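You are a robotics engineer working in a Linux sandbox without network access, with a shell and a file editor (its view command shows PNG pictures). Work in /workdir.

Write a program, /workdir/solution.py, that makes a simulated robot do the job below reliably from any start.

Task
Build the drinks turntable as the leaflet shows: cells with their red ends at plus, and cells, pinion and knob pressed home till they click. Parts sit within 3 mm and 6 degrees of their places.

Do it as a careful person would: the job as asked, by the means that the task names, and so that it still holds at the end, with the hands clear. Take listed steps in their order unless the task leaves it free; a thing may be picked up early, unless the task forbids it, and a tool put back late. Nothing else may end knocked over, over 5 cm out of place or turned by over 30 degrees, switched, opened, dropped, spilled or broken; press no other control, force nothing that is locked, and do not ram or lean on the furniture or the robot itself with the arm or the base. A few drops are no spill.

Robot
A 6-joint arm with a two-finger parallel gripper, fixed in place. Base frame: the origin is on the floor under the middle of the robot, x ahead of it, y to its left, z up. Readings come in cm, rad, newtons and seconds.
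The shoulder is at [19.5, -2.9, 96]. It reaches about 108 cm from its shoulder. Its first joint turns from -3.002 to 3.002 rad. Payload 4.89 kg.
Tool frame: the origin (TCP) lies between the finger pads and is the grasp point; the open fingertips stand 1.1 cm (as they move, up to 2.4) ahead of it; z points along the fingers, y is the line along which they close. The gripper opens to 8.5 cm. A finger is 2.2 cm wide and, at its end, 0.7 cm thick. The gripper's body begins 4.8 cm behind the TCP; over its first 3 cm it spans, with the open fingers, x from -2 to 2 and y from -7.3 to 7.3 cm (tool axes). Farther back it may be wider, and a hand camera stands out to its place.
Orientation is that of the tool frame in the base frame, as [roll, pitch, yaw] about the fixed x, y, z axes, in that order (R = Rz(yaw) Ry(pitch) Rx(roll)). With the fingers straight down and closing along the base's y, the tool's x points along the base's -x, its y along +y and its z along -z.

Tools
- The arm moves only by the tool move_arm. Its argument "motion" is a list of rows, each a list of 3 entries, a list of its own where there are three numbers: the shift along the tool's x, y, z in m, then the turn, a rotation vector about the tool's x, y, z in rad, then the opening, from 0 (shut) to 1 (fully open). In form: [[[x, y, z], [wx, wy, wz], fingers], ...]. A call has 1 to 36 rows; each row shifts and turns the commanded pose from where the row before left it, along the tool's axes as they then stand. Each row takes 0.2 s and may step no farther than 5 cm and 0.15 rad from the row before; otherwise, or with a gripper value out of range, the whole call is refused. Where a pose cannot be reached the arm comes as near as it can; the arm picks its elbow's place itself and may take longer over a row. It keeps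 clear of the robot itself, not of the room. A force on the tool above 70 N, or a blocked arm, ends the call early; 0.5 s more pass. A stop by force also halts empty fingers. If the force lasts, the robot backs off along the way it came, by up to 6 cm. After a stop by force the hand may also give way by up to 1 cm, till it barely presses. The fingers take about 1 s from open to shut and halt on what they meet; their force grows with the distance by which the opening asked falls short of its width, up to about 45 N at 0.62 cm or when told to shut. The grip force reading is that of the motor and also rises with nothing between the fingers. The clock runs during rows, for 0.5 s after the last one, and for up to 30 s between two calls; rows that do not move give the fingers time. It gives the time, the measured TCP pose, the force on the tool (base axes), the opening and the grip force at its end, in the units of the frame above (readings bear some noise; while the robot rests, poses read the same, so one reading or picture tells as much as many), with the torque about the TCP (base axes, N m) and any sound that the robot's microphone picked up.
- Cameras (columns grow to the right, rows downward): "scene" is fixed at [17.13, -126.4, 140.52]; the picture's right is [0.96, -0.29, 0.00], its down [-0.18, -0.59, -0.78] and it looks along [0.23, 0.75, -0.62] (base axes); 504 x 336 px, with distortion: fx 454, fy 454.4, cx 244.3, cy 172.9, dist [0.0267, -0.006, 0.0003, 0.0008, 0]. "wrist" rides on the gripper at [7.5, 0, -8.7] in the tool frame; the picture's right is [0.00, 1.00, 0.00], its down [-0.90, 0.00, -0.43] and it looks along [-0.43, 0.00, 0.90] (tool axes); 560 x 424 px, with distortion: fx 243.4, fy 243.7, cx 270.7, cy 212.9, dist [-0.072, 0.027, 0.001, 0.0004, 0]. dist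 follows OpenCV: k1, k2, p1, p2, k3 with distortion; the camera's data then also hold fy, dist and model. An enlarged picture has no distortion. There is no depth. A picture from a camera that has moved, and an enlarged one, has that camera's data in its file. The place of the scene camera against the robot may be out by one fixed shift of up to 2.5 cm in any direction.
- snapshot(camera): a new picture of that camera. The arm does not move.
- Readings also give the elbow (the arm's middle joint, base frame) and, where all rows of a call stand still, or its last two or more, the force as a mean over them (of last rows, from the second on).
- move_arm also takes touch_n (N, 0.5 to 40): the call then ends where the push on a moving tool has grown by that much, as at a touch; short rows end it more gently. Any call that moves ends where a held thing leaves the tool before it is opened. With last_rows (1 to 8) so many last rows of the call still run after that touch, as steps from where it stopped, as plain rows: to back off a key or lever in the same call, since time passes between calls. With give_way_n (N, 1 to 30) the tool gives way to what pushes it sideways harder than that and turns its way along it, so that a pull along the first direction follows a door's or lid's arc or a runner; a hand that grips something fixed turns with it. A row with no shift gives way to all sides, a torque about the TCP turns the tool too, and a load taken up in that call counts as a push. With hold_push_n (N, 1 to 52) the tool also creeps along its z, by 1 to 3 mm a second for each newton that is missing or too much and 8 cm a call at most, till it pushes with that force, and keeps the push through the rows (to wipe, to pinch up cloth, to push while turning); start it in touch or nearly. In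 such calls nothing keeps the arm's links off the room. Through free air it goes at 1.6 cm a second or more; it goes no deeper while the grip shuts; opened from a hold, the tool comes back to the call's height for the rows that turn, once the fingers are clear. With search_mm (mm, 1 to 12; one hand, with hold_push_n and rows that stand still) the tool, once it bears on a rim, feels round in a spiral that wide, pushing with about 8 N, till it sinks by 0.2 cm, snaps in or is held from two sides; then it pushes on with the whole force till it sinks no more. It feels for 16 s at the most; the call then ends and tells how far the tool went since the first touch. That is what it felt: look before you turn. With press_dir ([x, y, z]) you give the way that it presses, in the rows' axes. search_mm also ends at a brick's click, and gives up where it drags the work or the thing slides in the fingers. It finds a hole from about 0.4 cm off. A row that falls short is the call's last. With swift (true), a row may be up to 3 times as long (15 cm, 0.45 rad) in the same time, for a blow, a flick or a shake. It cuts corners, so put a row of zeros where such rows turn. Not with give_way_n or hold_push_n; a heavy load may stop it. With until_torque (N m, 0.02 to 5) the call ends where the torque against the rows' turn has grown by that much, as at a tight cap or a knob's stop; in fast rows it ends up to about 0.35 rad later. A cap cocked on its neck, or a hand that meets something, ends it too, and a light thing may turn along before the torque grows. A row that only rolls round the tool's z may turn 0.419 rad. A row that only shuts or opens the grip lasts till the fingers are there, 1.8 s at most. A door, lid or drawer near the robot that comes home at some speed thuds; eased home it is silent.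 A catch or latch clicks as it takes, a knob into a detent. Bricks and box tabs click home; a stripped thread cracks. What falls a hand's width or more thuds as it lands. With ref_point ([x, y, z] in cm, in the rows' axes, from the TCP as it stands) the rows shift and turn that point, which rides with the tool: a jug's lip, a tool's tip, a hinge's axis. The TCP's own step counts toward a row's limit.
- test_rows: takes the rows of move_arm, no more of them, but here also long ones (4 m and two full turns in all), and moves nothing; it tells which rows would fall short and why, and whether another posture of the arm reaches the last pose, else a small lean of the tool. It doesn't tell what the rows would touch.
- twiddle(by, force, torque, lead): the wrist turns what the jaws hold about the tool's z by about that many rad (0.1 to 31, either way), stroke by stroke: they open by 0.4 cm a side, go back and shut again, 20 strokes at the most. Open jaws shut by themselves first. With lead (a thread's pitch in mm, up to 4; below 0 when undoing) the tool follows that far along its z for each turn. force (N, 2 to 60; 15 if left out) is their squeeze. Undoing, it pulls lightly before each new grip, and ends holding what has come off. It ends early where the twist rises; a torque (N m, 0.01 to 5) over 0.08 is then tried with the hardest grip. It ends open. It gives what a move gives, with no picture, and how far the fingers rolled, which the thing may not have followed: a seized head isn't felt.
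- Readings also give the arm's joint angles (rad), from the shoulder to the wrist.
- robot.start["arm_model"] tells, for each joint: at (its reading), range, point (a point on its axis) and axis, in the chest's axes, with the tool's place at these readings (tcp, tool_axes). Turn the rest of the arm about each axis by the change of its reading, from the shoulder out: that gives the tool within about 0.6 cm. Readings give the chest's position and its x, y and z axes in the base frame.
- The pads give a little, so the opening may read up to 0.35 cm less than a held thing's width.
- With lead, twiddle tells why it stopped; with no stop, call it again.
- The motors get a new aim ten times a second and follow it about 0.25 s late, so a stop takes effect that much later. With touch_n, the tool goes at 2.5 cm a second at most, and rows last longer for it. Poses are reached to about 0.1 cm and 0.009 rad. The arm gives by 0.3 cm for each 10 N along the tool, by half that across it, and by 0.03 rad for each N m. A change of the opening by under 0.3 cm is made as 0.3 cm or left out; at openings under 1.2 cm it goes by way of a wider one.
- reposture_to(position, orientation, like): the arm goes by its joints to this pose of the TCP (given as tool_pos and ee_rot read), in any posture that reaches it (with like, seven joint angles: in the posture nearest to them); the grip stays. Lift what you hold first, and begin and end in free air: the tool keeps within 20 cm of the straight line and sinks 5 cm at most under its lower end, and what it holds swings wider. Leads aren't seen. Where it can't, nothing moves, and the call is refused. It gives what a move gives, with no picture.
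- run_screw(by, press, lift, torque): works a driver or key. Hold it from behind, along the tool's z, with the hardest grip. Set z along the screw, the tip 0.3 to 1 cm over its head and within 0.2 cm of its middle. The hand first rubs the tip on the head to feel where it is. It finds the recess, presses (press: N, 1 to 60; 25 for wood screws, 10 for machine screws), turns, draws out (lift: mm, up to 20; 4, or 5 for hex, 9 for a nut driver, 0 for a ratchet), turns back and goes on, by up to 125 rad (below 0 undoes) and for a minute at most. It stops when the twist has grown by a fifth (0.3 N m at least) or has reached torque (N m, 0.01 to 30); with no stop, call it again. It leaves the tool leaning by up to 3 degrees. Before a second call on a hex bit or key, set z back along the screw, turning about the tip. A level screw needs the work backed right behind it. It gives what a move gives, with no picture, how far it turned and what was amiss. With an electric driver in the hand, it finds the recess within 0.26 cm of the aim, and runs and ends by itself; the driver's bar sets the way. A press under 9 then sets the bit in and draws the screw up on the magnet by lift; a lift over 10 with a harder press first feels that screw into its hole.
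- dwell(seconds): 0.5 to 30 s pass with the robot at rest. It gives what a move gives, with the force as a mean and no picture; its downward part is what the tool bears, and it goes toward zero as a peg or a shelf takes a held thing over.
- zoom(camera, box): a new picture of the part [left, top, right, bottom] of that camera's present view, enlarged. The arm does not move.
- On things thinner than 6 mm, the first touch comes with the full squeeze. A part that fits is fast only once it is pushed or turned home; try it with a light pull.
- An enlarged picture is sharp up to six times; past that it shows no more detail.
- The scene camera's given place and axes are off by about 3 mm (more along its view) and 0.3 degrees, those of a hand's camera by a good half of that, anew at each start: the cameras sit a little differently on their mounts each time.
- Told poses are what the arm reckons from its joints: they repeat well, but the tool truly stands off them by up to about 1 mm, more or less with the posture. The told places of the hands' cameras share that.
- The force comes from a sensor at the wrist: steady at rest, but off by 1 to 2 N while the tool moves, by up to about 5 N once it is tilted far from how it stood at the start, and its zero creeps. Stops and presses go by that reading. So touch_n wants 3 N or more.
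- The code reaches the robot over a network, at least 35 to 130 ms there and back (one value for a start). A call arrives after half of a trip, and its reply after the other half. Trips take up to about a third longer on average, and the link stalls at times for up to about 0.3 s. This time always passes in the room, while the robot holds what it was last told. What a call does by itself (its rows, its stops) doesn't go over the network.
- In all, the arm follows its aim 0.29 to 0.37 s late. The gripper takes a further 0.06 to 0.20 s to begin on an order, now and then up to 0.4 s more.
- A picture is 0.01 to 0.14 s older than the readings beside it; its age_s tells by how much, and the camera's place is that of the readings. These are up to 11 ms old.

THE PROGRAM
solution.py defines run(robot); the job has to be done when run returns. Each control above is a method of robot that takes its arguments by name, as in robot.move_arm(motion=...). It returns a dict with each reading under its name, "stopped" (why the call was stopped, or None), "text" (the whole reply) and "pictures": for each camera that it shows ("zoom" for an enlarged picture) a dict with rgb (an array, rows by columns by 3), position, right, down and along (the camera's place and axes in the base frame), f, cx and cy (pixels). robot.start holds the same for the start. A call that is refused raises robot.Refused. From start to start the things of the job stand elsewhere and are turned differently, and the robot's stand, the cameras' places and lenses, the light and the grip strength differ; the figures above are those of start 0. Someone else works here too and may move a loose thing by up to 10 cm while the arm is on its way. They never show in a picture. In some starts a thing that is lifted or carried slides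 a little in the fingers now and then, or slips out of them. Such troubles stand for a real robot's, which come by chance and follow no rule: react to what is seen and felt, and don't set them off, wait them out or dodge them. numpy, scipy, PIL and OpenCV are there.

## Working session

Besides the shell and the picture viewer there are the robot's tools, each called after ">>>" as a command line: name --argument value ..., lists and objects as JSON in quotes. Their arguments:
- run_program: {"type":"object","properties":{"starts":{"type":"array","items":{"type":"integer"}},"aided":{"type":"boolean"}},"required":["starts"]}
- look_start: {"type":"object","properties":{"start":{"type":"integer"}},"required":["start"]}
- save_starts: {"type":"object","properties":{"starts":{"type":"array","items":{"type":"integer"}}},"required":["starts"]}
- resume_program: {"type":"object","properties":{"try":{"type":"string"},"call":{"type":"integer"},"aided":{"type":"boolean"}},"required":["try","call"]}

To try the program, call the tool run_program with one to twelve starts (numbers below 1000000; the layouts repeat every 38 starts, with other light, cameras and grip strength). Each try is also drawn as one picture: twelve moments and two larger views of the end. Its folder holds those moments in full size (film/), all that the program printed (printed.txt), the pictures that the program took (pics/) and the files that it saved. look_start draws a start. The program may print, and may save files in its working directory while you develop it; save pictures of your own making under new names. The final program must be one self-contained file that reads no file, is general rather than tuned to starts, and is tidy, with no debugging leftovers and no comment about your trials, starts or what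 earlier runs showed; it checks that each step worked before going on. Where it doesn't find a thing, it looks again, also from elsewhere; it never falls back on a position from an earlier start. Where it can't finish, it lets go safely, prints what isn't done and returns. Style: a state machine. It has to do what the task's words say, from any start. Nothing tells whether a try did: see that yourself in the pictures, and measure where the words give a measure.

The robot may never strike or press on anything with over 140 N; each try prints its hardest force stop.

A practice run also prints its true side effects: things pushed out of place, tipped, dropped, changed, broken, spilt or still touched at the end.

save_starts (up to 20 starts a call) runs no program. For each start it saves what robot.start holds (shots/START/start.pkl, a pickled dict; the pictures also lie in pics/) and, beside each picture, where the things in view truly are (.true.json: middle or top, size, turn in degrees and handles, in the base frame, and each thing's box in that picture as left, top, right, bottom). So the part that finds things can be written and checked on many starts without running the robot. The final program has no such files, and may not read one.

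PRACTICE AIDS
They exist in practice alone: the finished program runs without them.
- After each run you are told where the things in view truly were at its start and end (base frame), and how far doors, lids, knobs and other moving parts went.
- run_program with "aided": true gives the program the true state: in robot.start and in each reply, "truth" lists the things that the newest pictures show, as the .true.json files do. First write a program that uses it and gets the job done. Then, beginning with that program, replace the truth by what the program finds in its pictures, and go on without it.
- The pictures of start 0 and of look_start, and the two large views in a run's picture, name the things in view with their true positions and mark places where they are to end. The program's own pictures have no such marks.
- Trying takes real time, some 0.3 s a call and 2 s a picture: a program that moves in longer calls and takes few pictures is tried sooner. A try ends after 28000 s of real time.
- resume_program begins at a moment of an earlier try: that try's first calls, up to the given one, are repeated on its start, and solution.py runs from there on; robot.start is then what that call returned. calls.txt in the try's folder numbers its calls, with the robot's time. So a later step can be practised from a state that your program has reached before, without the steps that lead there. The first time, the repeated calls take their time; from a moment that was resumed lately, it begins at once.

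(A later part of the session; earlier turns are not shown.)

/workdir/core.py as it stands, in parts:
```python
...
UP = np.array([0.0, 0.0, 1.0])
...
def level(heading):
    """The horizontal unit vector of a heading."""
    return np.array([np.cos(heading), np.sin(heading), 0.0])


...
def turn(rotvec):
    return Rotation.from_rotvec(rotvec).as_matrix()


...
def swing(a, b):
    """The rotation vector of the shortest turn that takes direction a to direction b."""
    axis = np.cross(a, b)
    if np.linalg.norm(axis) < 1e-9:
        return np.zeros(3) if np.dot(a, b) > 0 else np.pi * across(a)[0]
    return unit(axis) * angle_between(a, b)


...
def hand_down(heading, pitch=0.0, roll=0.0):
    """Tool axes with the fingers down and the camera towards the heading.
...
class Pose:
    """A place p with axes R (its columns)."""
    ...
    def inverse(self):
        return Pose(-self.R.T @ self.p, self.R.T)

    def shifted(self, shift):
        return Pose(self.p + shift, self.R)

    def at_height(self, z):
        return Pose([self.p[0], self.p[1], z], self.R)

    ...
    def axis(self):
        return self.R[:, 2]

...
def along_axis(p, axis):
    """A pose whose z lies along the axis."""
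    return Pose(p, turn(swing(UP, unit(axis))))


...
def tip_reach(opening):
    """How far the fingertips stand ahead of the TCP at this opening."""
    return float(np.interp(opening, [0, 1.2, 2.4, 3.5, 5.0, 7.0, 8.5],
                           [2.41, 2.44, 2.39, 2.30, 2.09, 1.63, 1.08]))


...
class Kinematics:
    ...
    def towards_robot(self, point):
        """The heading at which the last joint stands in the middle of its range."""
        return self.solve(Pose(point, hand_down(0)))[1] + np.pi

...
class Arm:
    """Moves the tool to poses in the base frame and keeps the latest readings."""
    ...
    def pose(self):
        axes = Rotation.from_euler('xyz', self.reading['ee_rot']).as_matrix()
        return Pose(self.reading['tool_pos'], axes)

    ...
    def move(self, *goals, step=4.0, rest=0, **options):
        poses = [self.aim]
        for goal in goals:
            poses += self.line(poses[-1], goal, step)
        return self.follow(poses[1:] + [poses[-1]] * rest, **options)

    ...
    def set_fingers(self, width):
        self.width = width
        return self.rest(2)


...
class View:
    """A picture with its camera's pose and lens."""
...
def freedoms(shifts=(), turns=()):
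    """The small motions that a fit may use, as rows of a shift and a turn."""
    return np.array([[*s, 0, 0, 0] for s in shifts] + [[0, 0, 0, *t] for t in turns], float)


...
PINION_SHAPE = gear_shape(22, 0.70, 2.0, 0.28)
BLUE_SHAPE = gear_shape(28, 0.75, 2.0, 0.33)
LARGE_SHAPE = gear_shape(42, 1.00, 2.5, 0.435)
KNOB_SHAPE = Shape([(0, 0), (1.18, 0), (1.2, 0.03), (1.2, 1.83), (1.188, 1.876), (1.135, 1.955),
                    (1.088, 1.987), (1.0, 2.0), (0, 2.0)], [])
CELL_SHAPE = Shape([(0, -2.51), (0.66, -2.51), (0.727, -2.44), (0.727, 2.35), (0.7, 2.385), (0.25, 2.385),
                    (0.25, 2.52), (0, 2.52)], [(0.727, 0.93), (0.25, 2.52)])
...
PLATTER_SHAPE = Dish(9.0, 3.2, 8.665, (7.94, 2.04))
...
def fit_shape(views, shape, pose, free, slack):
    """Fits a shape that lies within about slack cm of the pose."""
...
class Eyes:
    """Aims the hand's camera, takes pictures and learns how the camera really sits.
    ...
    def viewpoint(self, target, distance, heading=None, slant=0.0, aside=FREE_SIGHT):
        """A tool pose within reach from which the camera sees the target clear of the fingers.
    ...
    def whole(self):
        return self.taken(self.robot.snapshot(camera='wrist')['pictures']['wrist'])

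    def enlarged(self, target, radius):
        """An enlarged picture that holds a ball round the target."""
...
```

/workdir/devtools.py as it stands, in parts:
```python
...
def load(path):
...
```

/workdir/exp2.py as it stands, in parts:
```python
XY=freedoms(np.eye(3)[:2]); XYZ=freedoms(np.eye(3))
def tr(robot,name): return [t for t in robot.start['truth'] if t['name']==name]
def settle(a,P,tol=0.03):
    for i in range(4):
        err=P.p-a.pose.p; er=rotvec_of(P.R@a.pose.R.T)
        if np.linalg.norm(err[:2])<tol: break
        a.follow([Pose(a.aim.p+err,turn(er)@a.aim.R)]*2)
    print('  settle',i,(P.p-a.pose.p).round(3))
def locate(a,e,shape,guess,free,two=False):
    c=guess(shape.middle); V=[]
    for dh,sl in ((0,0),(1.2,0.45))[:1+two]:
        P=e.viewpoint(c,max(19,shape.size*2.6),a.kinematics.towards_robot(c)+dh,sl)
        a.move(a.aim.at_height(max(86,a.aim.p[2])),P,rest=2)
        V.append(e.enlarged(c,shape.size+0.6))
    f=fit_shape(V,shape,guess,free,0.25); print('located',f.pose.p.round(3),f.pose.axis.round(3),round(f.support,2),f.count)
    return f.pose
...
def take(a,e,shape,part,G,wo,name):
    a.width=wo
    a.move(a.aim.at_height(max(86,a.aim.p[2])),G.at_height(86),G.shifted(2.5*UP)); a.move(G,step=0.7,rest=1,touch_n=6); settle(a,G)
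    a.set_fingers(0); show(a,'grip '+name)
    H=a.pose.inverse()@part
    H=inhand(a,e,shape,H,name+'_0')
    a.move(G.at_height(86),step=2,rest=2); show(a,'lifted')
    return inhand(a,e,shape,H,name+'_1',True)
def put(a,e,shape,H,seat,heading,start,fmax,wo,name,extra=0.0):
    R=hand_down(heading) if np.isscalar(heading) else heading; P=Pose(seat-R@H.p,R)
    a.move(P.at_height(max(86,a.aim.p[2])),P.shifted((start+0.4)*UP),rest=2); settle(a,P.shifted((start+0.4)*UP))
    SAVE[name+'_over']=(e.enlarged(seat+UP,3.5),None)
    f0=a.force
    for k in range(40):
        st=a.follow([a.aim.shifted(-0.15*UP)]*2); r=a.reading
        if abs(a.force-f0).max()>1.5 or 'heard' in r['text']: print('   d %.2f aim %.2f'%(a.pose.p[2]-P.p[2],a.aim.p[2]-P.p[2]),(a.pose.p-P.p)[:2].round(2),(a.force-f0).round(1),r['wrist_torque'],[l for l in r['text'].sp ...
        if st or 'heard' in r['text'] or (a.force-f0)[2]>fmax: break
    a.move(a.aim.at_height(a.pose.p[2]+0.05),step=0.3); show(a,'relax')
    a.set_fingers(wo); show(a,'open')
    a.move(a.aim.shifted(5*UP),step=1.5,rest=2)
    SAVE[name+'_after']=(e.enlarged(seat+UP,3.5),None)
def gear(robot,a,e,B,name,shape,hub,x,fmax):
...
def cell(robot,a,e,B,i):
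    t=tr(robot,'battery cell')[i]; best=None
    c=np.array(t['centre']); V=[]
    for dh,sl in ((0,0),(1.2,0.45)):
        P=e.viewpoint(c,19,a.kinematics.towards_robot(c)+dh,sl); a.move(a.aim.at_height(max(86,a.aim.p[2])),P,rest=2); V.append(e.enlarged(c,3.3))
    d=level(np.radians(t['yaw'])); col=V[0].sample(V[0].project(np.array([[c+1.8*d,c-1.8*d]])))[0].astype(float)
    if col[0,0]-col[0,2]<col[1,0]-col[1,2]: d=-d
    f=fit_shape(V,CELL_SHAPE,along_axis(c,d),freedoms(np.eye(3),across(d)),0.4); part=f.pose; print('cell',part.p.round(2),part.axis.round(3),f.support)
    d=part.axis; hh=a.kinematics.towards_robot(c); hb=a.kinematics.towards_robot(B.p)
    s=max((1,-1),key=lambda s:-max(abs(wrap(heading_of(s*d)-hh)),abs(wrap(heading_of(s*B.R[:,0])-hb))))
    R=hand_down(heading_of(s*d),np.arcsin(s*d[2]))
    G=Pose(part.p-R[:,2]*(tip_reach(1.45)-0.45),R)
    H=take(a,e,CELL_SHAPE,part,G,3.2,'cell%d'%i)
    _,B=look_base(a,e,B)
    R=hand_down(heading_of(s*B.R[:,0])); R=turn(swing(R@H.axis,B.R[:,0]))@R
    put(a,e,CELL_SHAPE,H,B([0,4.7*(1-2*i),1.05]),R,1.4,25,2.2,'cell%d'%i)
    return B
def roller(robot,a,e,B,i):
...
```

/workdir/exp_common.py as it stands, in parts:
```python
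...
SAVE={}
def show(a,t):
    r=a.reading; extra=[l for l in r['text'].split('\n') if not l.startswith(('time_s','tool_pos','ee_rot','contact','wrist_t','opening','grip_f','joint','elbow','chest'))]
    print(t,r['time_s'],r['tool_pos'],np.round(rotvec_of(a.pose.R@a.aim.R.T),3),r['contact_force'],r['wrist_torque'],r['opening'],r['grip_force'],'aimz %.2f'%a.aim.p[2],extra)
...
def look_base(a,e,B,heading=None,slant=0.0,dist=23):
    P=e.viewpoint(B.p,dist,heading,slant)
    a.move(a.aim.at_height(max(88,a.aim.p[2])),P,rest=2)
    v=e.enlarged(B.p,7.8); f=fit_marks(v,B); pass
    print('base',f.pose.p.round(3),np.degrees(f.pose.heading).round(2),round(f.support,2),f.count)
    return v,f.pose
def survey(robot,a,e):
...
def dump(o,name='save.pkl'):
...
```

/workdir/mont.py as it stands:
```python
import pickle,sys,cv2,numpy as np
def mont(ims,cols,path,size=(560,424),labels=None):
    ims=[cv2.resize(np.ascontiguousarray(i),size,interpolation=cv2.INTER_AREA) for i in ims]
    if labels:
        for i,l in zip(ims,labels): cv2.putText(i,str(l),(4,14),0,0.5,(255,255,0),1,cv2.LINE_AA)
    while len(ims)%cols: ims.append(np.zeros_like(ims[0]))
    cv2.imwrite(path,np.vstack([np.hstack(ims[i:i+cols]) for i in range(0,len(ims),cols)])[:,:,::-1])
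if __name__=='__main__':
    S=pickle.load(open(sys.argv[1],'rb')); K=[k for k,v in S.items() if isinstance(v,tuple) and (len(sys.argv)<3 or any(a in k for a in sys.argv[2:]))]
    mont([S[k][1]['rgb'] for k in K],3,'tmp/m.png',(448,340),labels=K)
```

>>> run_program --starts '[0]' --aided true

```text
start 0: the program ran to its end; ended at 452 s after 336 calls; force stops 0; side effects: none; picture: runs/014_start0/film.png
truly, at the start (base frame, cm): turntable base middle [50.9, -58.7, 76.4], turned -87.0 degrees; large gear middle [32.5, -43.5, 75.2], turned -51.0 degrees; blue gear middle [28.0, -56.3, 75.0], turned -25.0 degrees; orange roller middle [42.3, -42.7, 75.5], turned 178.0 degrees; orange roller middle [47.8, -42.9, 75.5], turned -2.0 degrees; orange roller middle [53.5, -43.2, 75.5], turned 178.0 degrees; orange roller middle [59.1, -43.4, 75.5], turned 178.0 degrees; turntable platter middle [47.1, -83.2, 75.6], turned 177.0 degrees; brass pinion middle [34.7, -55.2, 75.0], turned -37.0 degrees; speed knob middle [30.2, -63.3, 75.0], turned 110.0 degrees; battery cell middle [41.1, -37.8, 75.2], turned 175.0 degrees; battery cell middle [50.3, -35.5, 75.2], turned 4.0 degrees
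truly, at the end (base frame, cm): turntable base middle [50.9, -58.7, 76.4], turned -87.0 degrees; large gear middle [53.5, -58.6, 78.0], turned -63.0 degrees; blue gear middle [53.8, -62.0, 77.8], turned -30.0 degrees; orange roller middle [58.7, -63.0, 78.4], turned -132.0 degrees; orange roller middle [58.0, -53.4, 78.4], turned -42.0 degrees; orange roller middle [48.5, -54.1, 78.4], turned -132.0 degrees; orange roller middle [49.0, -63.6, 78.4], turned -42.0 degrees; turntable platter middle [47.1, -83.2, 75.6], turned 177.0 degrees; brass pinion middle [53.9, -64.5, 77.8], turned -50.0 degrees; speed knob middle [30.2, -63.3, 75.0], turned 110.0 degrees; battery cell middle [58.2, -58.3, 77.9], turned -87.0 degrees; battery cell middle [48.9, -58.8, 78.0], turned -87.0 degrees; leaflet middle [77.2, -62.1, 87.3], turned -91.0 degrees; parts board middle [50.8, -39.0, 74.3], turned -92.0 degrees; carton inner wall middle [41.5, -22.9, 74.1], turned to 0.0 degrees (shut 90.0, open 0.0)
truly, parts that move: carton inner wall turns from 90 (shut) to 0 (open) degrees: 0 at the start, 0 to 0 on the way, 0 at the end; carton wall top turns from 90 (shut) to 0 (open) degrees: 0 at the start, 0 to 0 on the way, 0 at the end; carton right front ear turns from 90 (shut) to 0 (open) degrees: 0 at the start, 0 to 0 on the way, 0 at the end; carton front wall turns from 90 (shut) to 0 (open) degrees: -0 at the start, -0 to -0 on the way, -0 at the end; carton left front ear turns from 90 (shut) to 0 (open) degrees: 0 at the start, 0 to 0 on the way, 0 at the end
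.002] [-0.1, 0.1, 0.2] [-0.02, 0.01, 0.01] 2.72 0.1 aimz 80.25 ['mean force: [-0.18, -0.01, 0.04]']
located [ 53.524 -43.131  75.509] [-0.042 -0.999  0.   ] 0.73 231
  settle 3 [-0.011 -0.021  0.062]
grip roller2 373.2 [53.56, -42.76, 77.31] [-0.001 -0.006 -0.001] [0.2, 0.2, 0.8] [-0.04, 0.05, -0.01] 2.07 44.9 aimz 77.26 ['mean force: [0.17, 0.23, 0.51]']
  inhand roller2_0 [-0.376  0.027  1.78 ] [-1.     0.    -0.005] was [-0.381 -0.034  1.798] 0.75 89
lifted 375.5 [53.56, -42.83, 86.03] [-0.002 -0.002 -0.   ] [-0.1, 0.2, -0.6] [-0.02, -0.01, -0.02] 2.07 44.1 aimz 86.00 ['mean force: [-0.18, 0.3, -0.28]']
  inhand roller2_1 [-0.381  0.026  1.778] [-1.     0.    -0.011] was [-0.376  0.027  1.78 ] 0.78 89
base [ 53.553 -58.532  76.767] -86.7 1.0 116
  settle 3 [0.009 0.052 0.019]
   d 0.02 aim -0.20 [-0.01 -0.02] [0.2 1.4 2.6] [-0.1, 0.06, 0.01] [] 
   d 0.02 aim -0.35 [-0.01 -0.03] [-0.1  1.8  4.2] [-0.09, 0.04, 0.02] [] 
   d 0.02 aim -0.50 [ 0.   -0.04] [-0.8  3.1  8.4] [-0.09, 0.01, 0.02] [] 
relax 398.6 [48.2, -53.84, 80.32] [-0.002 -0.001  0.002] [-0.6, 0.0, 0.0] [-0.03, -0.05, -0.01] 2.07 44.9 aimz 80.22 []
open 400.1 [48.2, -53.84, 80.33] [-0.003 -0.003  0.002] [-0.1, 0.2, 0.1] [-0.05, 0.02, -0.01] 2.72 0.1 aimz 80.22 ['mean force: [-0.26, 0.19, 0.13]']
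located [ 59.062 -43.365  75.614] [-0.036 -0.999  0.   ] 0.61 232
  settle 1 [0.019 0.005 0.026]
grip roller3 418.5 [59.03, -43.73, 77.45] [-0.007 -0.002 -0.001] [0.0, 0.0, 0.4] [-0.02, 0.02, 0.0] 2.07 45.1 aimz 77.27 ['mean force: [0.02, -0.04, 0.47]']
  inhand roller3_0 [0.462 0.034 1.824] [-1.     0.002  0.002] was [0.369 0.025 1.835] 0.61 90
lifted 420.8 [59.08, -43.76, 86.2] [-0.002  0.004 -0.001] [-0.1, 0.3, -0.7] [-0.07, 0.01, -0.02] 2.07 44.6 aimz 86.00 ['mean force: [-0.06, 0.45, -0.49]']
  inhand roller3_1 [0.363 0.028 1.936] [-1.     0.002 -0.005] was [0.462 0.034 1.824] 0.71 90
base [ 53.532 -58.527  76.768] -86.68 1.0 116
  settle 3 [-0.03   0.107 -0.038]
   d -0.00 aim -0.26 [ 0.03 -0.08] [-1.1 -0.4  2. ] [-0.04, -0.03, -0.01] [] 
   d -0.00 aim -0.41 [ 0.03 -0.08] [-1.4  0.2  4.9] [-0.03, 0.0, 0.0] [] 
   d -0.00 aim -0.56 [ 0.03 -0.08] [-1.6  0.5  7. ] [0.0, 0.02, 0.01] [] 
relax 445.4 [48.77, -63.93, 80.53] [-0.008 -0.003  0.004] [-0.2, 0.0, 0.1] [-0.04, 0.0, -0.02] 2.07 44.9 aimz 80.35 []
open 446.8 [48.77, -63.92, 80.53] [-0.006 -0.002  0.004] [0.1, 0.2, 0.0] [-0.07, 0.03, -0.02] 2.72 0.0 aimz 80.35 ['mean force: [-0.08, 0.13, -0.07]']
base [ 53.565 -58.531  76.767] -86.67 1.0 116
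```

```bash
cd /workdir && grep -v "^lifted\|^relax\|^open\|settle" runs/014_start0/printed.txt | sed -n 11,58p | cut -c1-150; python3 - <<'P'
from devtools import *
S=load('runs/014_start0/save.pkl')
K=['cell0_1','cell0_after','cell1_1','cell1_after','roller0_1','roller0_over','roller0_after','roller3_1','end']
mont([S[k][0].rgb for k in K],3,'tmp/m.png',(500,380),labels=K)
P
```

```text
cell [ 41.16 -37.8   75.2 ] [-0.997  0.082  0.006] 0.7186629526462396
grip cell0 43.5 [41.19, -37.8, 77.2] [ 0.001 -0.001 -0.   ] [-0.1, 0.0, 0.7] [0.01, 0.0, -0.01] 1.4 44.8 aimz 77.18 ['mean force: [0.0, 0.22, 0.92]']
  inhand cell0_0 [0.038 0.033 1.986] [-1.     0.    -0.001] was [-0.018  0.01   1.998] 0.73 104
  inhand cell0_1 [-0.072  0.029  2.119] [-1.     0.    -0.022] was [0.038 0.033 1.986] 0.85 102
base [ 53.547 -58.525  76.766] -86.71 1.0 116
   d 0.49 aim 0.42 [-0.04  0.  ] [ 0.5 -1.7  1. ] [-0.06, -0.07, -0.02] [] 
   d 0.44 aim 0.27 [-0.06  0.01] [ 1.8 -4.1  2.7] [-0.07, -0.11, -0.04] [] 
   d 0.37 aim 0.12 [0. 0.] [ 0.7 -3.   4.1] [-0.04, -0.01, 0.0] [] 
   d 0.25 aim -0.03 [ 0.01 -0.02] [ 2.3 -3.8  5.5] [-0.05, -0.06, 0.01] [] 
   d 0.25 aim -0.18 [ 0.01 -0.02] [ 1.6 -2.9  7.8] [-0.09, -0.08, 0.0] [] 
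   d -0.11 aim -0.33 [ 0.   -0.01] [ 2.  -3.7  4.5] [-0.07, -0.08, -0.03] ['heard: snap'] 
cell [ 50.25 -35.46  75.31] [ 0.998  0.062 -0.012] 0.5596330275229358
grip cell1 92.3 [50.28, -35.47, 77.24] [-0.004 -0.001 -0.002] [0.3, 0.1, 0.3] [-0.03, 0.03, 0.0] 1.4 44.5 aimz 77.29 ['mean force: [0.13, -0.2, 0.49]'
  inhand cell1_0 [0.128 0.026 1.927] [-1.     0.002  0.002] was [0.01  0.018 1.931] 0.64 100
  inhand cell1_1 [-0.066  0.035  2.154] [-0.999  0.002 -0.033] was [0.128 0.026 1.927] 0.78 111
base [ 53.554 -58.518  76.749] -86.69 1.0 116
   d 0.65 aim 0.58 [ 0.02 -0.04] [-0.1 -1.1  2.4] [-0.05, -0.1, -0.02] [] 
   d 0.58 aim 0.43 [ 0.03 -0.04] [-0.4 -0.1  4.4] [-0.03, -0.09, -0.01] [] 
   d 0.50 aim 0.28 [ 0.04 -0.02] [-0.6  0.4  5.9] [-0.02, -0.08, 0.0] [] 
   d 0.31 aim 0.13 [ 0.02 -0.04] [-0.7  0.1  5.3] [-0.02, -0.11, -0.01] [] 
   d 0.22 aim -0.02 [ 0.04 -0.04] [-0.5  0.1  5.5] [-0.03, -0.09, -0.01] [] 
   d 0.05 aim -0.17 [ 0.04 -0.06] [-0.3 -0.1  6.7] [-0.01, -0.07, -0.02] ['heard: snap'] 
located [ 34.715 -55.233  73.949] [0. 0. 1.] 0.97 223
grip brass pinion 133.1 [34.71, -55.26, 77.36] [-0.001  0.002  0.004] [0.3, -0.3, 0.2] [0.06, 0.02, 0.0] 1.32 45.0 aimz 77.38 ['mean force: [0.1, -0.1
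  inhand brass pinion_0 [0.02  0.028 3.411] [ 0.003  0.001 -1.   ] was [0.011 0.007 3.411] 0.83 126
  inhand brass pinion_1 [0.009 0.029 3.423] [ 0.004 -0.    -1.   ] was [0.02  0.028 3.411] 0.8 123
base [ 53.555 -58.538  76.782] -86.69 1.0 116
   d 0.14 aim -0.01 [-0.01 -0.03] [ 0.4 -0.9  3. ] [0.03, -0.02, 0.0] [] 
   d 0.14 aim -0.16 [-0.01 -0.04] [0.2 0.  6.9] [-0.01, -0.01, 0.01] [] 
   d 0.13 aim -0.31 [ 0.01 -0.05] [-0.2  0.9  9.1] [-0.01, -0.02, 0.0] [] 
   d 0.13 aim -0.46 [ 0.02 -0.05] [-0.4  1.4 10.9] [0.05, 0.01, 0.01] [] 
   d 0.12 aim -0.61 [ 0.03 -0.05] [-1.1  2.5 14.9] [0.06, 0.02, 0.01] [] 
   d 0.12 aim -0.76 [ 0.02 -0.05] [ 0.6  2.1 16. ] [0.07, -0.04, 0.01] [] 
   d 0.02 aim -0.91 [0.06 0.01] [-1.8  4.6 19.1] [0.13, 0.08, 0.01] ['heard: snap'] 
located [ 28.033 -56.337  73.982] [0. 0. 1.] 0.98 259
grip blue gear 183.3 [28.04, -56.36, 77.31] [-0.002  0.001  0.003] [0.5, 0.0, 0.6] [-0.02, 0.08, 0.0] 1.48 45.1 aimz 77.37 ['mean force: [0.25, -0.04,
  inhand blue gear_0 [0.051 0.034 3.319] [ 0.004 -0.003 -1.   ] was [1.000e-02 2.000e-03 3.328e+00] 0.69 166
  inhand blue gear_1 [0.023 0.034 3.348] [ 0.008 -0.005 -1.   ] was [0.051 0.034 3.319] 0.8 168
base [ 53.544 -58.545  76.77 ] -86.68 1.0 116
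   d -0.01 aim -0.18 [0.07 0.03] [-0.2  0.6  3.4] [-0.09, 0.01, 0.01] [] 
   d -0.01 aim -0.33 [0.07 0.03] [-1.   1.3  7.5] [-0.03, 0.01, -0.01] [] 
located [ 32.506 -43.469  73.97 ] [0. 0. 1.] 0.94 370
grip large gear 228.8 [32.49, -43.51, 77.34] [-0.004 -0.004 -0.002] [-0.1, -0.3, 0.5] [0.03, 0.01, 0.01] 1.99 45.1 aimz 77.37 ['mean force: [0.03, 0.0
  inhand large gear_0 [0.04  0.028 3.396] [-0.002 -0.001 -1.   ] was [0.038 0.025 3.37 ] 0.76 276
  inhand large gear_1 [0.049 0.029 3.384] [-0.003 -0.002 -1.   ] was [0.04  0.028 3.396] 0.72 277
base [ 53.552 -58.541  76.75 ] -86.7 1.0 116
   d 1.78 aim 1.64 [ 0.02 -0.03] [-0.1  1.4  2.7] [-0.03, 0.02, -0.02] [] 
   d 0.42 aim 0.44 [ 0.   -0.05] [0.4 3.2 1.2] [-0.02, 0.04, 0.0] [] 
```

View /workdir/tmp/m.png

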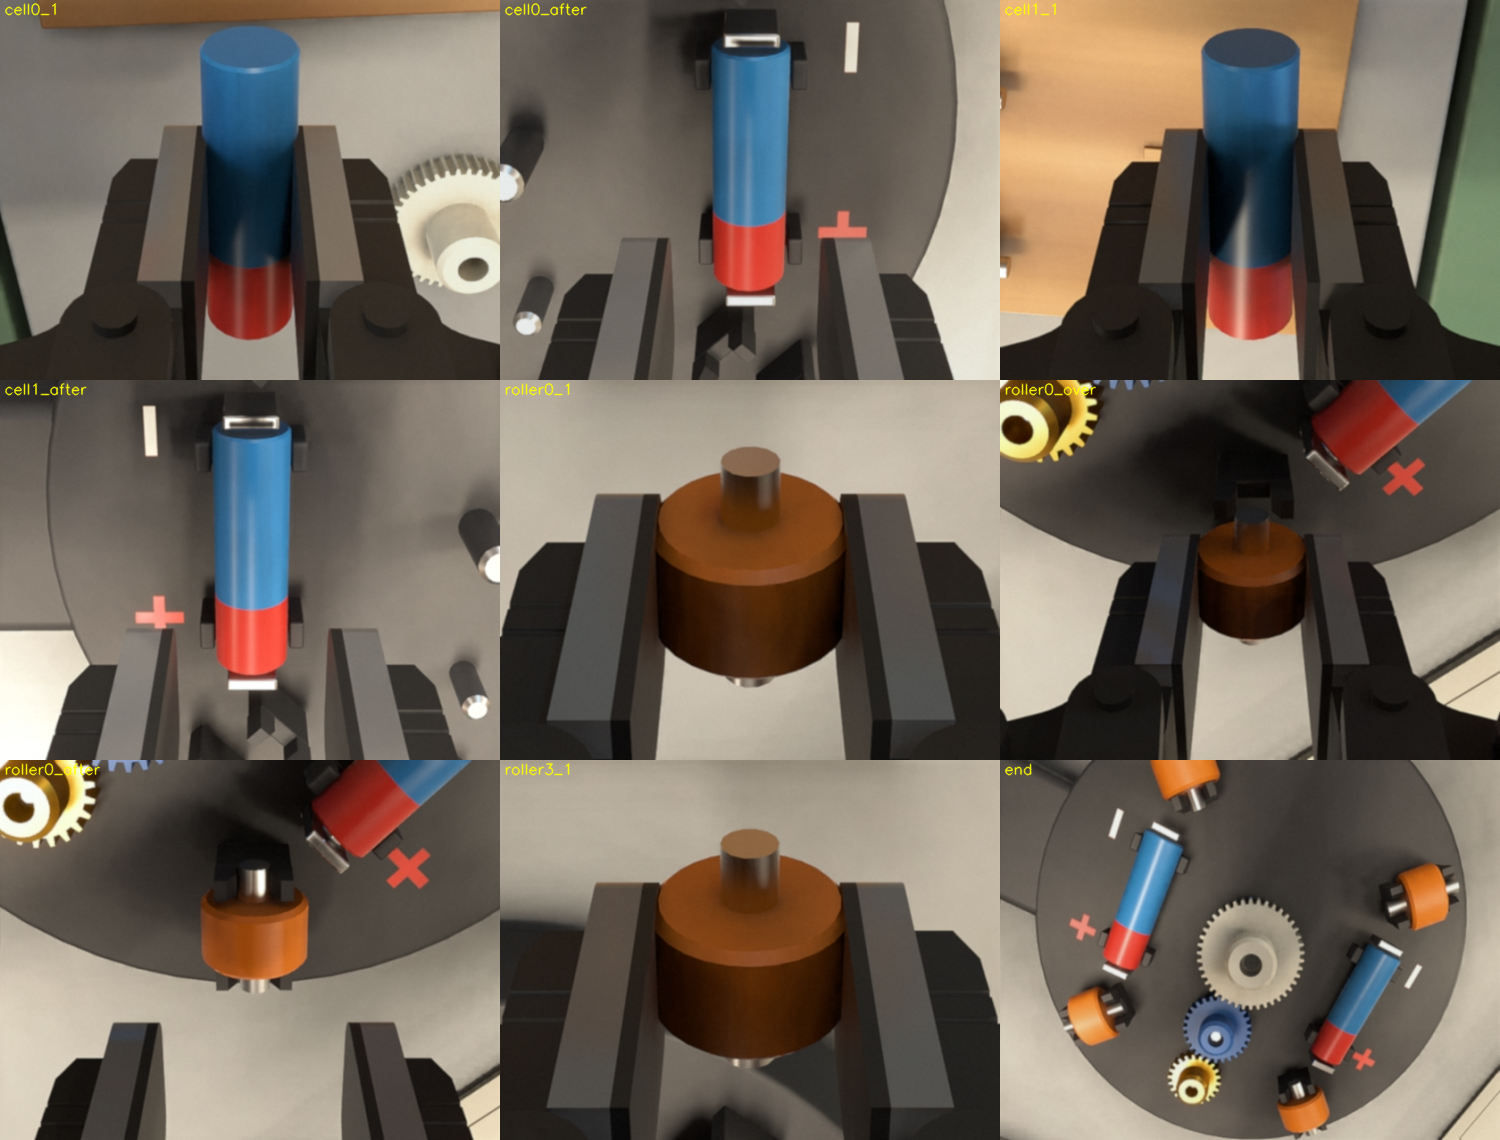

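```bash
cd /workdir && python3 - <<'P'
s=open('exp2.py').read()
s=s.replace("    f=fit_shape(V,shape,guess,free,0.25);","    SAVE['loc%d'%len(SAVE)]=(V,guess)\n    f=fit_shape(V,shape,guess,free,0.25);")
s=s.replace("    f=fit_shape(V,CELL_SHAPE,","    SAVE['cloc%d'%i]=(V,along_axis(c,d))\n    f=fit_shape(V,CELL_SHAPE,")
s=s.replace("if st or 'heard' in r['text'] or (a.force-f0)[2]>fmax: break","if st or (a.force-f0)[2]>fmax: break")
s=s.replace("R,1.4,25,2.2","R,1.4,16,2.2")
s+='''
def platter(robot,a,e,B):
    t=tr(robot,'turntable platter')[0]
    part=locate(a,e,PLATTER_SHAPE,Pose([*t['centre'][:2],B.p[2]-2.8]),XY)
    h=a.kinematics.towards_robot(part.p); out=level(h); hd=h+np.pi/2
    G=Pose(part.p+8.83*out+UP*(2.15+tip_reach(0.3)),hand_down(hd))
    a.width=1.5
    a.move(a.aim.at_height(max(90,a.aim.p[2])),G.at_height(88),G.shifted(2.5*UP)); a.move(G,step=0.5,rest=1,touch_n=6); settle(a,G); show(a,'at')
    a.set_fingers(0); show(a,'grip'); H=a.pose.inverse()@part
    SAVE['pl_0']=(e.whole(),a.pose@H)
    for z in (0.3,0.6,1,2,4,9):
        a.move(G.shifted(z*UP),step=0.5,rest=3); show(a,'lift')
    v=e.whole(); SAVE['pl_1']=(v,a.pose@H); SAVE['pl_s']=(View(robot.zoom(camera='scene',box=[260,160,460,310])['pictures']['zoom']),None)
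    x,y,z=v.tool.R.T
    f=fit_shape([v],PLATTER_SHAPE,a.pose@H,freedoms(np.eye(3),[x,y]),0.6); H2=a.pose.inverse()@f.pose; print('platter in hand',H.p.round(2),H2.p.round(2),H2.axis.round(3),f.support,f.count)
    R=hand_down(hd); R=turn(swing(R@H2.axis,UP))@R
    put(a,e,PLATTER_SHAPE,H2,B([0,0,0.5]),R,2.6,6,1.5,'platter')
    return B
def knob(robot,a,e,B):
    t=tr(robot,'speed knob')[0]; part=locate(a,e,KNOB_SHAPE,Pose([*t['centre'][:2],B.p[2]-2.8]),XY)
    h=a.kinematics.towards_robot(part.p)
    G=Pose(part.p+UP*(0.6+tip_reach(2.4)),hand_down(h))
    H=take(a,e,KNOB_SHAPE,part,G,4.0,'knob')
    v,_=look_base(a,e,B); SAVE['withplatter']=(v,B)
    put(a,e,KNOB_SHAPE,H,B([0,-12,0]),B.heading-np.pi/2,1.3,28,3.0,'knob')
'''
open('exp2.py','w').write(s)
P
cat core.py exp_common.py exp2.py > solution.py; cat >> solution.py <<'P'
def run(robot):
    a=Arm(robot); e=Eyes(robot,a)
    B=survey(robot,a,e)
    try:
        for i in range(2): B=cell(robot,a,e,B,i)
        B=gear(robot,a,e,B,'brass pinion',PINION_SHAPE,0.7,6.0,26)
        B=gear(robot,a,e,B,'blue gear',BLUE_SHAPE,0.75,3.5,5)
        B=gear(robot,a,e,B,'large gear',LARGE_SHAPE,1.0,0.0,5)
        for i in range(4): B=roller(robot,a,e,B,i)
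        v,B=look_base(a,e,B); SAVE['end']=(v,B)
        print('PLATTER')
        platter(robot,a,e,B)
        knob(robot,a,e,B)
        S=[]
        for dh,sl in ((0,0),(0,0.7),(1.5,0.7)):
            P=e.viewpoint(B([0,-2,2]),32,a.kinematics.towards_robot(B.p)+dh,sl); a.move(P,rest=2); S.append(e.enlarged(B([0,-2,2]),12))
        SAVE['final']=(S,B)
    finally: dump(SAVE)
P
```

```text
(no output)
```

>>> run_program --starts '[0]' --aided true

```text
start 0: the program ran to its end; ended at 617 s after 464 calls; force stops 0; side effects: none; picture: runs/015_start0/film.png
truly, at the start (base frame, cm): turntable base middle [50.9, -58.7, 76.4], turned -87.0 degrees; large gear middle [32.5, -43.5, 75.2], turned -51.0 degrees; blue gear middle [28.0, -56.3, 75.0], turned -25.0 degrees; orange roller middle [42.3, -42.7, 75.5], turned 178.0 degrees; orange roller middle [47.8, -42.9, 75.5], turned -2.0 degrees; orange roller middle [53.5, -43.2, 75.5], turned 178.0 degrees; orange roller middle [59.1, -43.4, 75.5], turned 178.0 degrees; turntable platter middle [47.1, -83.2, 75.6], turned 177.0 degrees; brass pinion middle [34.7, -55.2, 75.0], turned -37.0 degrees; speed knob middle [30.2, -63.3, 75.0], turned 110.0 degrees; battery cell middle [41.1, -37.8, 75.2], turned 175.0 degrees; battery cell middle [50.3, -35.5, 75.2], turned 4.0 degrees
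truly, at the end (base frame, cm): turntable base middle [50.9, -58.7, 76.4], turned -86.0 degrees; large gear middle [33.3, -52.0, 75.2], turned -47.0 degrees; blue gear middle [53.8, -61.9, 77.8], turned -30.0 degrees; orange roller middle [58.6, -63.0, 78.4], turned -131.0 degrees; orange roller middle [58.0, -53.3, 78.4], turned -41.0 degrees; orange roller middle [48.5, -54.0, 78.4], turned -131.0 degrees; orange roller middle [49.0, -63.6, 78.4], turned 139.0 degrees; turntable platter middle [47.1, -83.1, 75.6], turned 176.0 degrees; brass pinion middle [53.9, -64.5, 77.8], turned -50.0 degrees; speed knob middle [41.6, -59.3, 77.9], turned -166.0 degrees; battery cell middle [58.2, -58.2, 77.9], turned -87.0 degrees; battery cell middle [48.8, -58.8, 77.9], turned -86.0 degrees; parts board middle [50.9, -39.0, 74.3], turned -92.0 degrees; leaflet middle [77.2, -62.1, 87.3], turned -91.0 degrees
truly, parts that move: carton inner wall turns from 90 (shut) to 0 (open) degrees: 0 at the start, 0 to 0 on the way, 0 at the end; carton wall top turns from 90 (shut) to 0 (open) degrees: 0 at the start, 0 to 0 on the way, 0 at the end; carton right front ear turns from 90 (shut) to 0 (open) degrees: 0 at the start, 0 to 0 on the way, 0 at the end; carton front wall turns from 90 (shut) to 0 (open) degrees: -0 at the start, -0 to -0 on the way, -0 at the end; carton left front ear turns from 90 (shut) to 0 (open) degrees: 0 at the start, 0 to 0 on the way, 0 at the end
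87] [0. 0. 0.] [0.2, 0.1, 0.0] [-0.02, 0.06, -0.03] 0.0 34.7 aimz 80.87 ['mean force: [0.0, 0.25, -0.76]', 'stopped in row 5: the held thing left the tool; the commanded pose is now the measured one']
lift 491.5 [44.41, -74.72, 82.53] [-0.006 -0.004 -0.001] [0.0, 0.9, -0.6] [-0.14, 0.04, -0.03] 0.0 34.3 aimz 82.52 ['mean force: [0.07, 0.81, -0.37]']
lift 494.9 [44.42, -74.72, 87.55] [-0.006 -0.004 -0.001] [0.4, 0.3, -0.4] [-0.04, 0.07, -0.04] 0.0 34.6 aimz 87.52 ['mean force: [0.02, 0.36, -0.62]']
platter in hand [ 0.03 -8.86  4.64] [-0.02 -8.92  4.95] [ 0.022 -0.001 -1.   ] 0.15637860082304528 243
  settle 3 [ 0.096  0.003 -0.032]
relax 548.7 [50.64, -50.03, 79.2] [-0.003 -0.006 -0.   ] [0.2, 0.0, 0.3] [0.0, 0.03, -0.01] 0.0 34.5 aimz 79.25 []
open 550.2 [50.67, -50.05, 79.25] [-0.002 -0.    -0.   ] [0.0, 0.1, 0.9] [-0.02, 0.03, -0.04] 1.48 0.0 aimz 79.25 ['mean force: [0.03, -0.04, 0.72]']
located [ 30.194 -63.328  73.951] [0. 0. 1.] 0.65 111
  settle 3 [ 0.054 -0.088 -0.019]
grip knob 566.4 [30.14, -63.24, 76.97] [ 0.004 -0.    -0.001] [0.2, -0.4, 0.1] [0.04, 0.04, -0.02] 2.35 44.2 aimz 76.99 ['mean force: [0.16, -0.21, 0.04]']
  inhand knob_0 [-0.077  0.022  3.008] [-0.001  0.001 -1.   ] was [-0.096  0.034  3.019] 0.8 85
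lifted 568.7 [30.11, -63.31, 85.99] [ 0.    -0.002 -0.002] [0.1, 0.1, -0.8] [-0.02, 0.06, -0.02] 2.35 44.8 aimz 86.00 ['mean force: [0.14, 0.23, -0.23]']
  inhand knob_1 [-0.078  0.022  2.998] [ 0.012  0.001 -1.   ] was [-0.077  0.022  3.008] 0.79 85
base [ 53.534 -58.483  76.76 ] -86.52 1.0 116
  settle 3 [0.027 0.019 0.019]
   d 0.15 aim 0.05 [-0.03 -0.02] [0.4 0.5 2.7] [-0.04, 0.09, -0.01] [] 
   d 0.15 aim -0.10 [-0.03 -0.02] [0.2 1.  5.6] [-0.02, 0.1, -0.02] [] 
   d 0.15 aim -0.25 [-0.02 -0.03] [-0.2  2.2  9.7] [0.02, 0.11, -0.01] [] 
   d 0.14 aim -0.40 [-0.02 -0.03] [-1.   2.7 12. ] [0.06, 0.05, -0.01] [] 
   d 0.14 aim -0.55 [-0.02 -0.03] [-1.2  4.2 15.7] [0.06, 0.09, -0.01] [] 
   d 0.14 aim -0.70 [-0.02 -0.03] [-1.   4.7 18.1] [0.08, 0.17, -0.01] [] 
   d 0.13 aim -0.85 [-0.02 -0.03] [-1.7  5.6 22.4] [0.15, 0.14, 0.0] [] 
   d 0.13 aim -1.00 [-0.02 -0.03] [-2.1  6.3 24.3] [0.14, 0.12, 0.0] [] 
   d 0.10 aim -1.15 [ 0.   -0.04] [-2.3  7.4 28.3] [0.13, 0.14, 0.0] [] 
relax 603.0 [41.5, -59.27, 79.89] [ 0.    -0.004 -0.003] [0.6, 0.0, 1.2] [-0.02, 0.1, -0.02] 2.35 44.7 aimz 79.90 []
open 604.3 [41.5, -59.27, 79.89] [ 0.    -0.004 -0.003] [0.5, -0.1, 0.5] [0.0, 0.08, -0.02] 2.97 0.1 aimz 79.90 ['mean force: [0.59, 0.16, 0.47]']
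```

```bash
cd /workdir && grep -A14 "^located \[ 32" runs/015_start0/printed.txt | cut -c1-230;  grep -A14 PLATTER runs/015_start0/printed.txt | cut -c1-230; grep "^   d" runs/015_start0/printed.txt | head -24| cut -c1-130; python3 - <<'P'
from devtools import *
S=load('runs/015_start0/save.pkl')
K=['large gear_0','large gear_1','large gear_over','end','pl_0','pl_1','pl_s','knob_1','knob_after']
mont([S[k][0].rgb for k in K],3,'tmp/m.png',(500,380),labels=K)
P
```

```text
located [ 32.529 -43.456  73.956] [0. 0. 1.] 0.93 370
  settle 3 [0.019 0.044 0.042]
grip large gear 251.9 [32.52, -43.5, 77.32] [-0.001 -0.001  0.003] [0.2, 0.0, 0.3] [0.0, 0.05, -0.01] 0.0 36.3 aimz 77.24 ['mean force: [0.17, -0.07, 0.28]']
  inhand large gear_0 [-0.042 -0.011  3.36 ] [ 0.007 -0.002 -1.   ] was [0.016 0.026 3.365] 0.02 114
lifted 254.2 [32.44, -43.34, 86.07] [-0.     0.002  0.002] [0.1, -0.2, -0.2] [0.01, 0.03, -0.02] 0.0 36.7 aimz 86.00 ['mean force: [0.17, -0.04, -0.12]']
  inhand large gear_1 [-0.109 -0.053  3.321] [-0.068 -0.002 -0.998] was [-0.042 -0.011  3.36 ] 0.02 109
base [ 53.558 -58.472  76.771] -86.53 1.0 116
  settle 1 [ 0.025  0.009 -0.037]
   d 1.05 aim 0.77 [-0.03 -0.01] [-0.2  0.1  2.7] [-0.03, 0.01, -0.01] [] 
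   d 1.05 aim 0.62 [-0.02 -0.01] [-0.5  1.2  6.5] [-0.01, 0.07, -0.01] [] 
relax 274.8 [53.57, -58.36, 81.34] [0.002 0.    0.004] [0.3, 0.0, 0.1] [-0.01, 0.06, 0.0] 0.0 36.5 aimz 81.19 []
open 276.5 [53.58, -58.36, 81.34] [0.002 0.    0.004] [0.6, -0.3, 0.2] [0.03, 0.1, -0.01] 2.6 0.1 aimz 81.19 ['mean force: [0.27, -0.09, 0.16]']
located [ 42.38  -42.715  75.444] [-0.042 -0.999  0.   ] 0.73 234
  settle 3 [-0.075 -0.065  0.057]
grip roller0 298.1 [42.44, -43.01, 77.25] [-0.002 -0.     0.008] [-0.2, -0.1, 0.2] [-0.01, 0.0, -0.01] 2.07 44.7 aimz 77.10 ['mean force: [-0.17, -0.14, 0.18]']
PLATTER
located [ 47.092 -83.13   73.951] [0. 0. 1.] 0.95 439
  settle 3 [ 0.003 -0.022 -0.051]
at 481.3 [44.36, -74.71, 78.57] [ 0.001 -0.003  0.004] [0.3, 0.5, -0.1] [-0.08, 0.08, -0.01] 1.51 0.1 aimz 78.20 []
grip 483.0 [44.37, -74.68, 78.56] [-0.006  0.     0.008] [0.6, 0.7, 0.4] [0.02, 0.02, 0.07] 0.36 41.4 aimz 78.20 ['mean force: [0.41, 0.6, 0.21]']
lift 484.8 [44.55, -74.63, 79.03] [0.003 0.001 0.006] [-0.1, -0.1, -3.2] [0.2, 0.08, -0.02] 0.36 40.8 aimz 78.82 ['mean force: [-0.24, 0.19, -3.1]']
lift 486.3 [44.56, -74.65, 79.45] [ 0.003 -0.003  0.008] [0.0, 0.2, -3.6] [0.23, 0.12, -0.02] 0.36 41.6 aimz 79.12 ['mean force: [-0.22, 0.08, -3.57]']
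lift 487.9 [44.54, -74.62, 79.83] [ 0.003 -0.003  0.008] [0.0, 0.0, -3.7] [0.26, 0.11, -0.02] 0.36 41.7 aimz 79.52 ['mean force: [0.02, 0.2, -3.66]']
lift 489.4 [44.54, -74.61, 80.87] [0. 0. 0.] [0.2, 0.1, 0.0] [-0.02, 0.06, -0.03] 0.0 34.7 aimz 80.87 ['mean force: [0.0, 0.25, -0.76]', 'stopped in row 5: the held thing left the tool; the commanded pose is now the measured one']
lift 491.5 [44.41, -74.72, 82.53] [-0.006 -0.004 -0.001] [0.0, 0.9, -0.6] [-0.14, 0.04, -0.03] 0.0 34.3 aimz 82.52 ['mean force: [0.07, 0.81, -0.37]']
lift 494.9 [44.42, -74.72, 87.55] [-0.006 -0.004 -0.001] [0.4, 0.3, -0.4] [-0.04, 0.07, -0.04] 0.0 34.6 aimz 87.52 ['mean force: [0.02, 0.36, -0.62]']
platter in hand [ 0.03 -8.86  4.64] [-0.02 -8.92  4.95] [ 0.022 -0.001 -1.   ] 0.15637860082304528 243
  settle 3 [ 0.096  0.003 -0.032]
relax 548.7 [50.64, -50.03, 79.2] [-0.003 -0.006 -0.   ] [0.2, 0.0, 0.3] [0.0, 0.03, -0.01] 0.0 34.5 aimz 79.25 []
open 550.2 [50.67, -50.05, 79.25] [-0.002 -0.    -0.   ] [0.0, 0.1, 0.9] [-0.02, 0.03, -0.04] 1.48 0.0 aimz 79.25 ['mean force: [0.03, -0.04, 0.72]']
   d 0.54 aim 0.43 [ 0.01 -0.  ] [-0.2 -2.6  2.9] [-0.02, -0.03, -0.01] [] 
   d 0.50 aim 0.28 [ 0.02 -0.01] [-0.2  0.   4.1] [-0.03, -0.03, -0.01] [] 
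   d 0.46 aim 0.13 [ 0.01 -0.03] [-0.7  0.5  6.1] [0.02, 0.01, -0.01] [] 
   d 0.25 aim -0.02 [ 0.02 -0.01] [ 0.8 -2.3  4.1] [0.04, -0.13, 0.0] [] 
   d 0.18 aim -0.17 [ 0.02 -0.01] [-0.9 -2.1  6.2] [-0.02, 0.01, 0.0] [] 
   d 0.01 aim -0.32 [ 0.02 -0.01] [-0.4 -2.9  4.9] [-0.03, -0.03, 0.0] ['heard: snap'] 
   d 0.01 aim -0.47 [ 0.01 -0.  ] [ 1.7 -3.3  7.7] [-0.05, -0.02, 0.01] [] 
   d 0.00 aim -0.62 [ 0.01 -0.  ] [ 1.  -2.2 11.7] [-0.09, 0.0, 0.01] [] 
   d 0.00 aim -0.77 [ 0.01 -0.  ] [ 0.6 -1.6 13.3] [-0.16, 0.02, 0.0] [] 
   d -0.05 aim -0.92 [ 0.01 -0.  ] [ 0.1 -0.9 15.8] [-0.1, 0.04, -0.01] [] 
   d -0.05 aim -1.07 [ 0.01 -0.01] [-0.9 -0.1 19. ] [-0.07, -0.02, -0.02] [] 
   d 0.66 aim 0.59 [ 0.01 -0.01] [ 0.2 -2.2  1.1] [-0.12, -0.03, -0.01] [] 
   d 0.59 aim 0.44 [ 0.04 -0.01] [-0.4 -2.7  3.2] [-0.13, -0.01, -0.01] [] 
   d 0.57 aim 0.29 [ 0.04 -0.01] [-1.1 -2.5  4. ] [-0.11, -0.05, -0.01] [] 
   d 0.45 aim 0.14 [ 0.03 -0.01] [-1.6 -1.7  5.9] [-0.14, -0.04, 0.0] [] 
   d 0.45 aim -0.01 [ 0.03 -0.01] [-1.5 -1.   8.7] [-0.12, 0.0, -0.01] [] 
   d 0.14 aim -0.16 [ 0.01 -0.02] [-1.  -2.5  4.9] [-0.06, 0.06, -0.01] [] 
   d 0.08 aim -0.31 [ 0.04 -0.01] [-0.9 -2.7  6. ] [-0.02, 0.04, 0.0] ['heard: snap'] 
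   d 0.01 aim -0.46 [ 0.02 -0.03] [-1.2 -1.7  9. ] [-0.04, 0.06, 0.0] [] 
   d -0.00 aim -0.61 [ 0.02 -0.03] [-1.9 -0.6 12.3] [-0.1, 0.03, -0.01] [] 
   d -0.01 aim -0.76 [ 0.02 -0.03] [-2.4  0.  14.3] [-0.09, 0.06, -0.01] [] 
   d -0.03 aim -0.91 [ 0.02 -0.03] [-2.5  0.8 15.9] [-0.14, 0.06, -0.01] [] 
   d -0.04 aim -1.06 [ 0.02 -0.03] [-3.   1.6 20.1] [-0.05, 0.09, -0.02] [] 
   d 0.16 aim -0.11 [0.08 0.01] [-0.2  0.5  4.6] [-0.02, -0.06, -0.01] [] 
```

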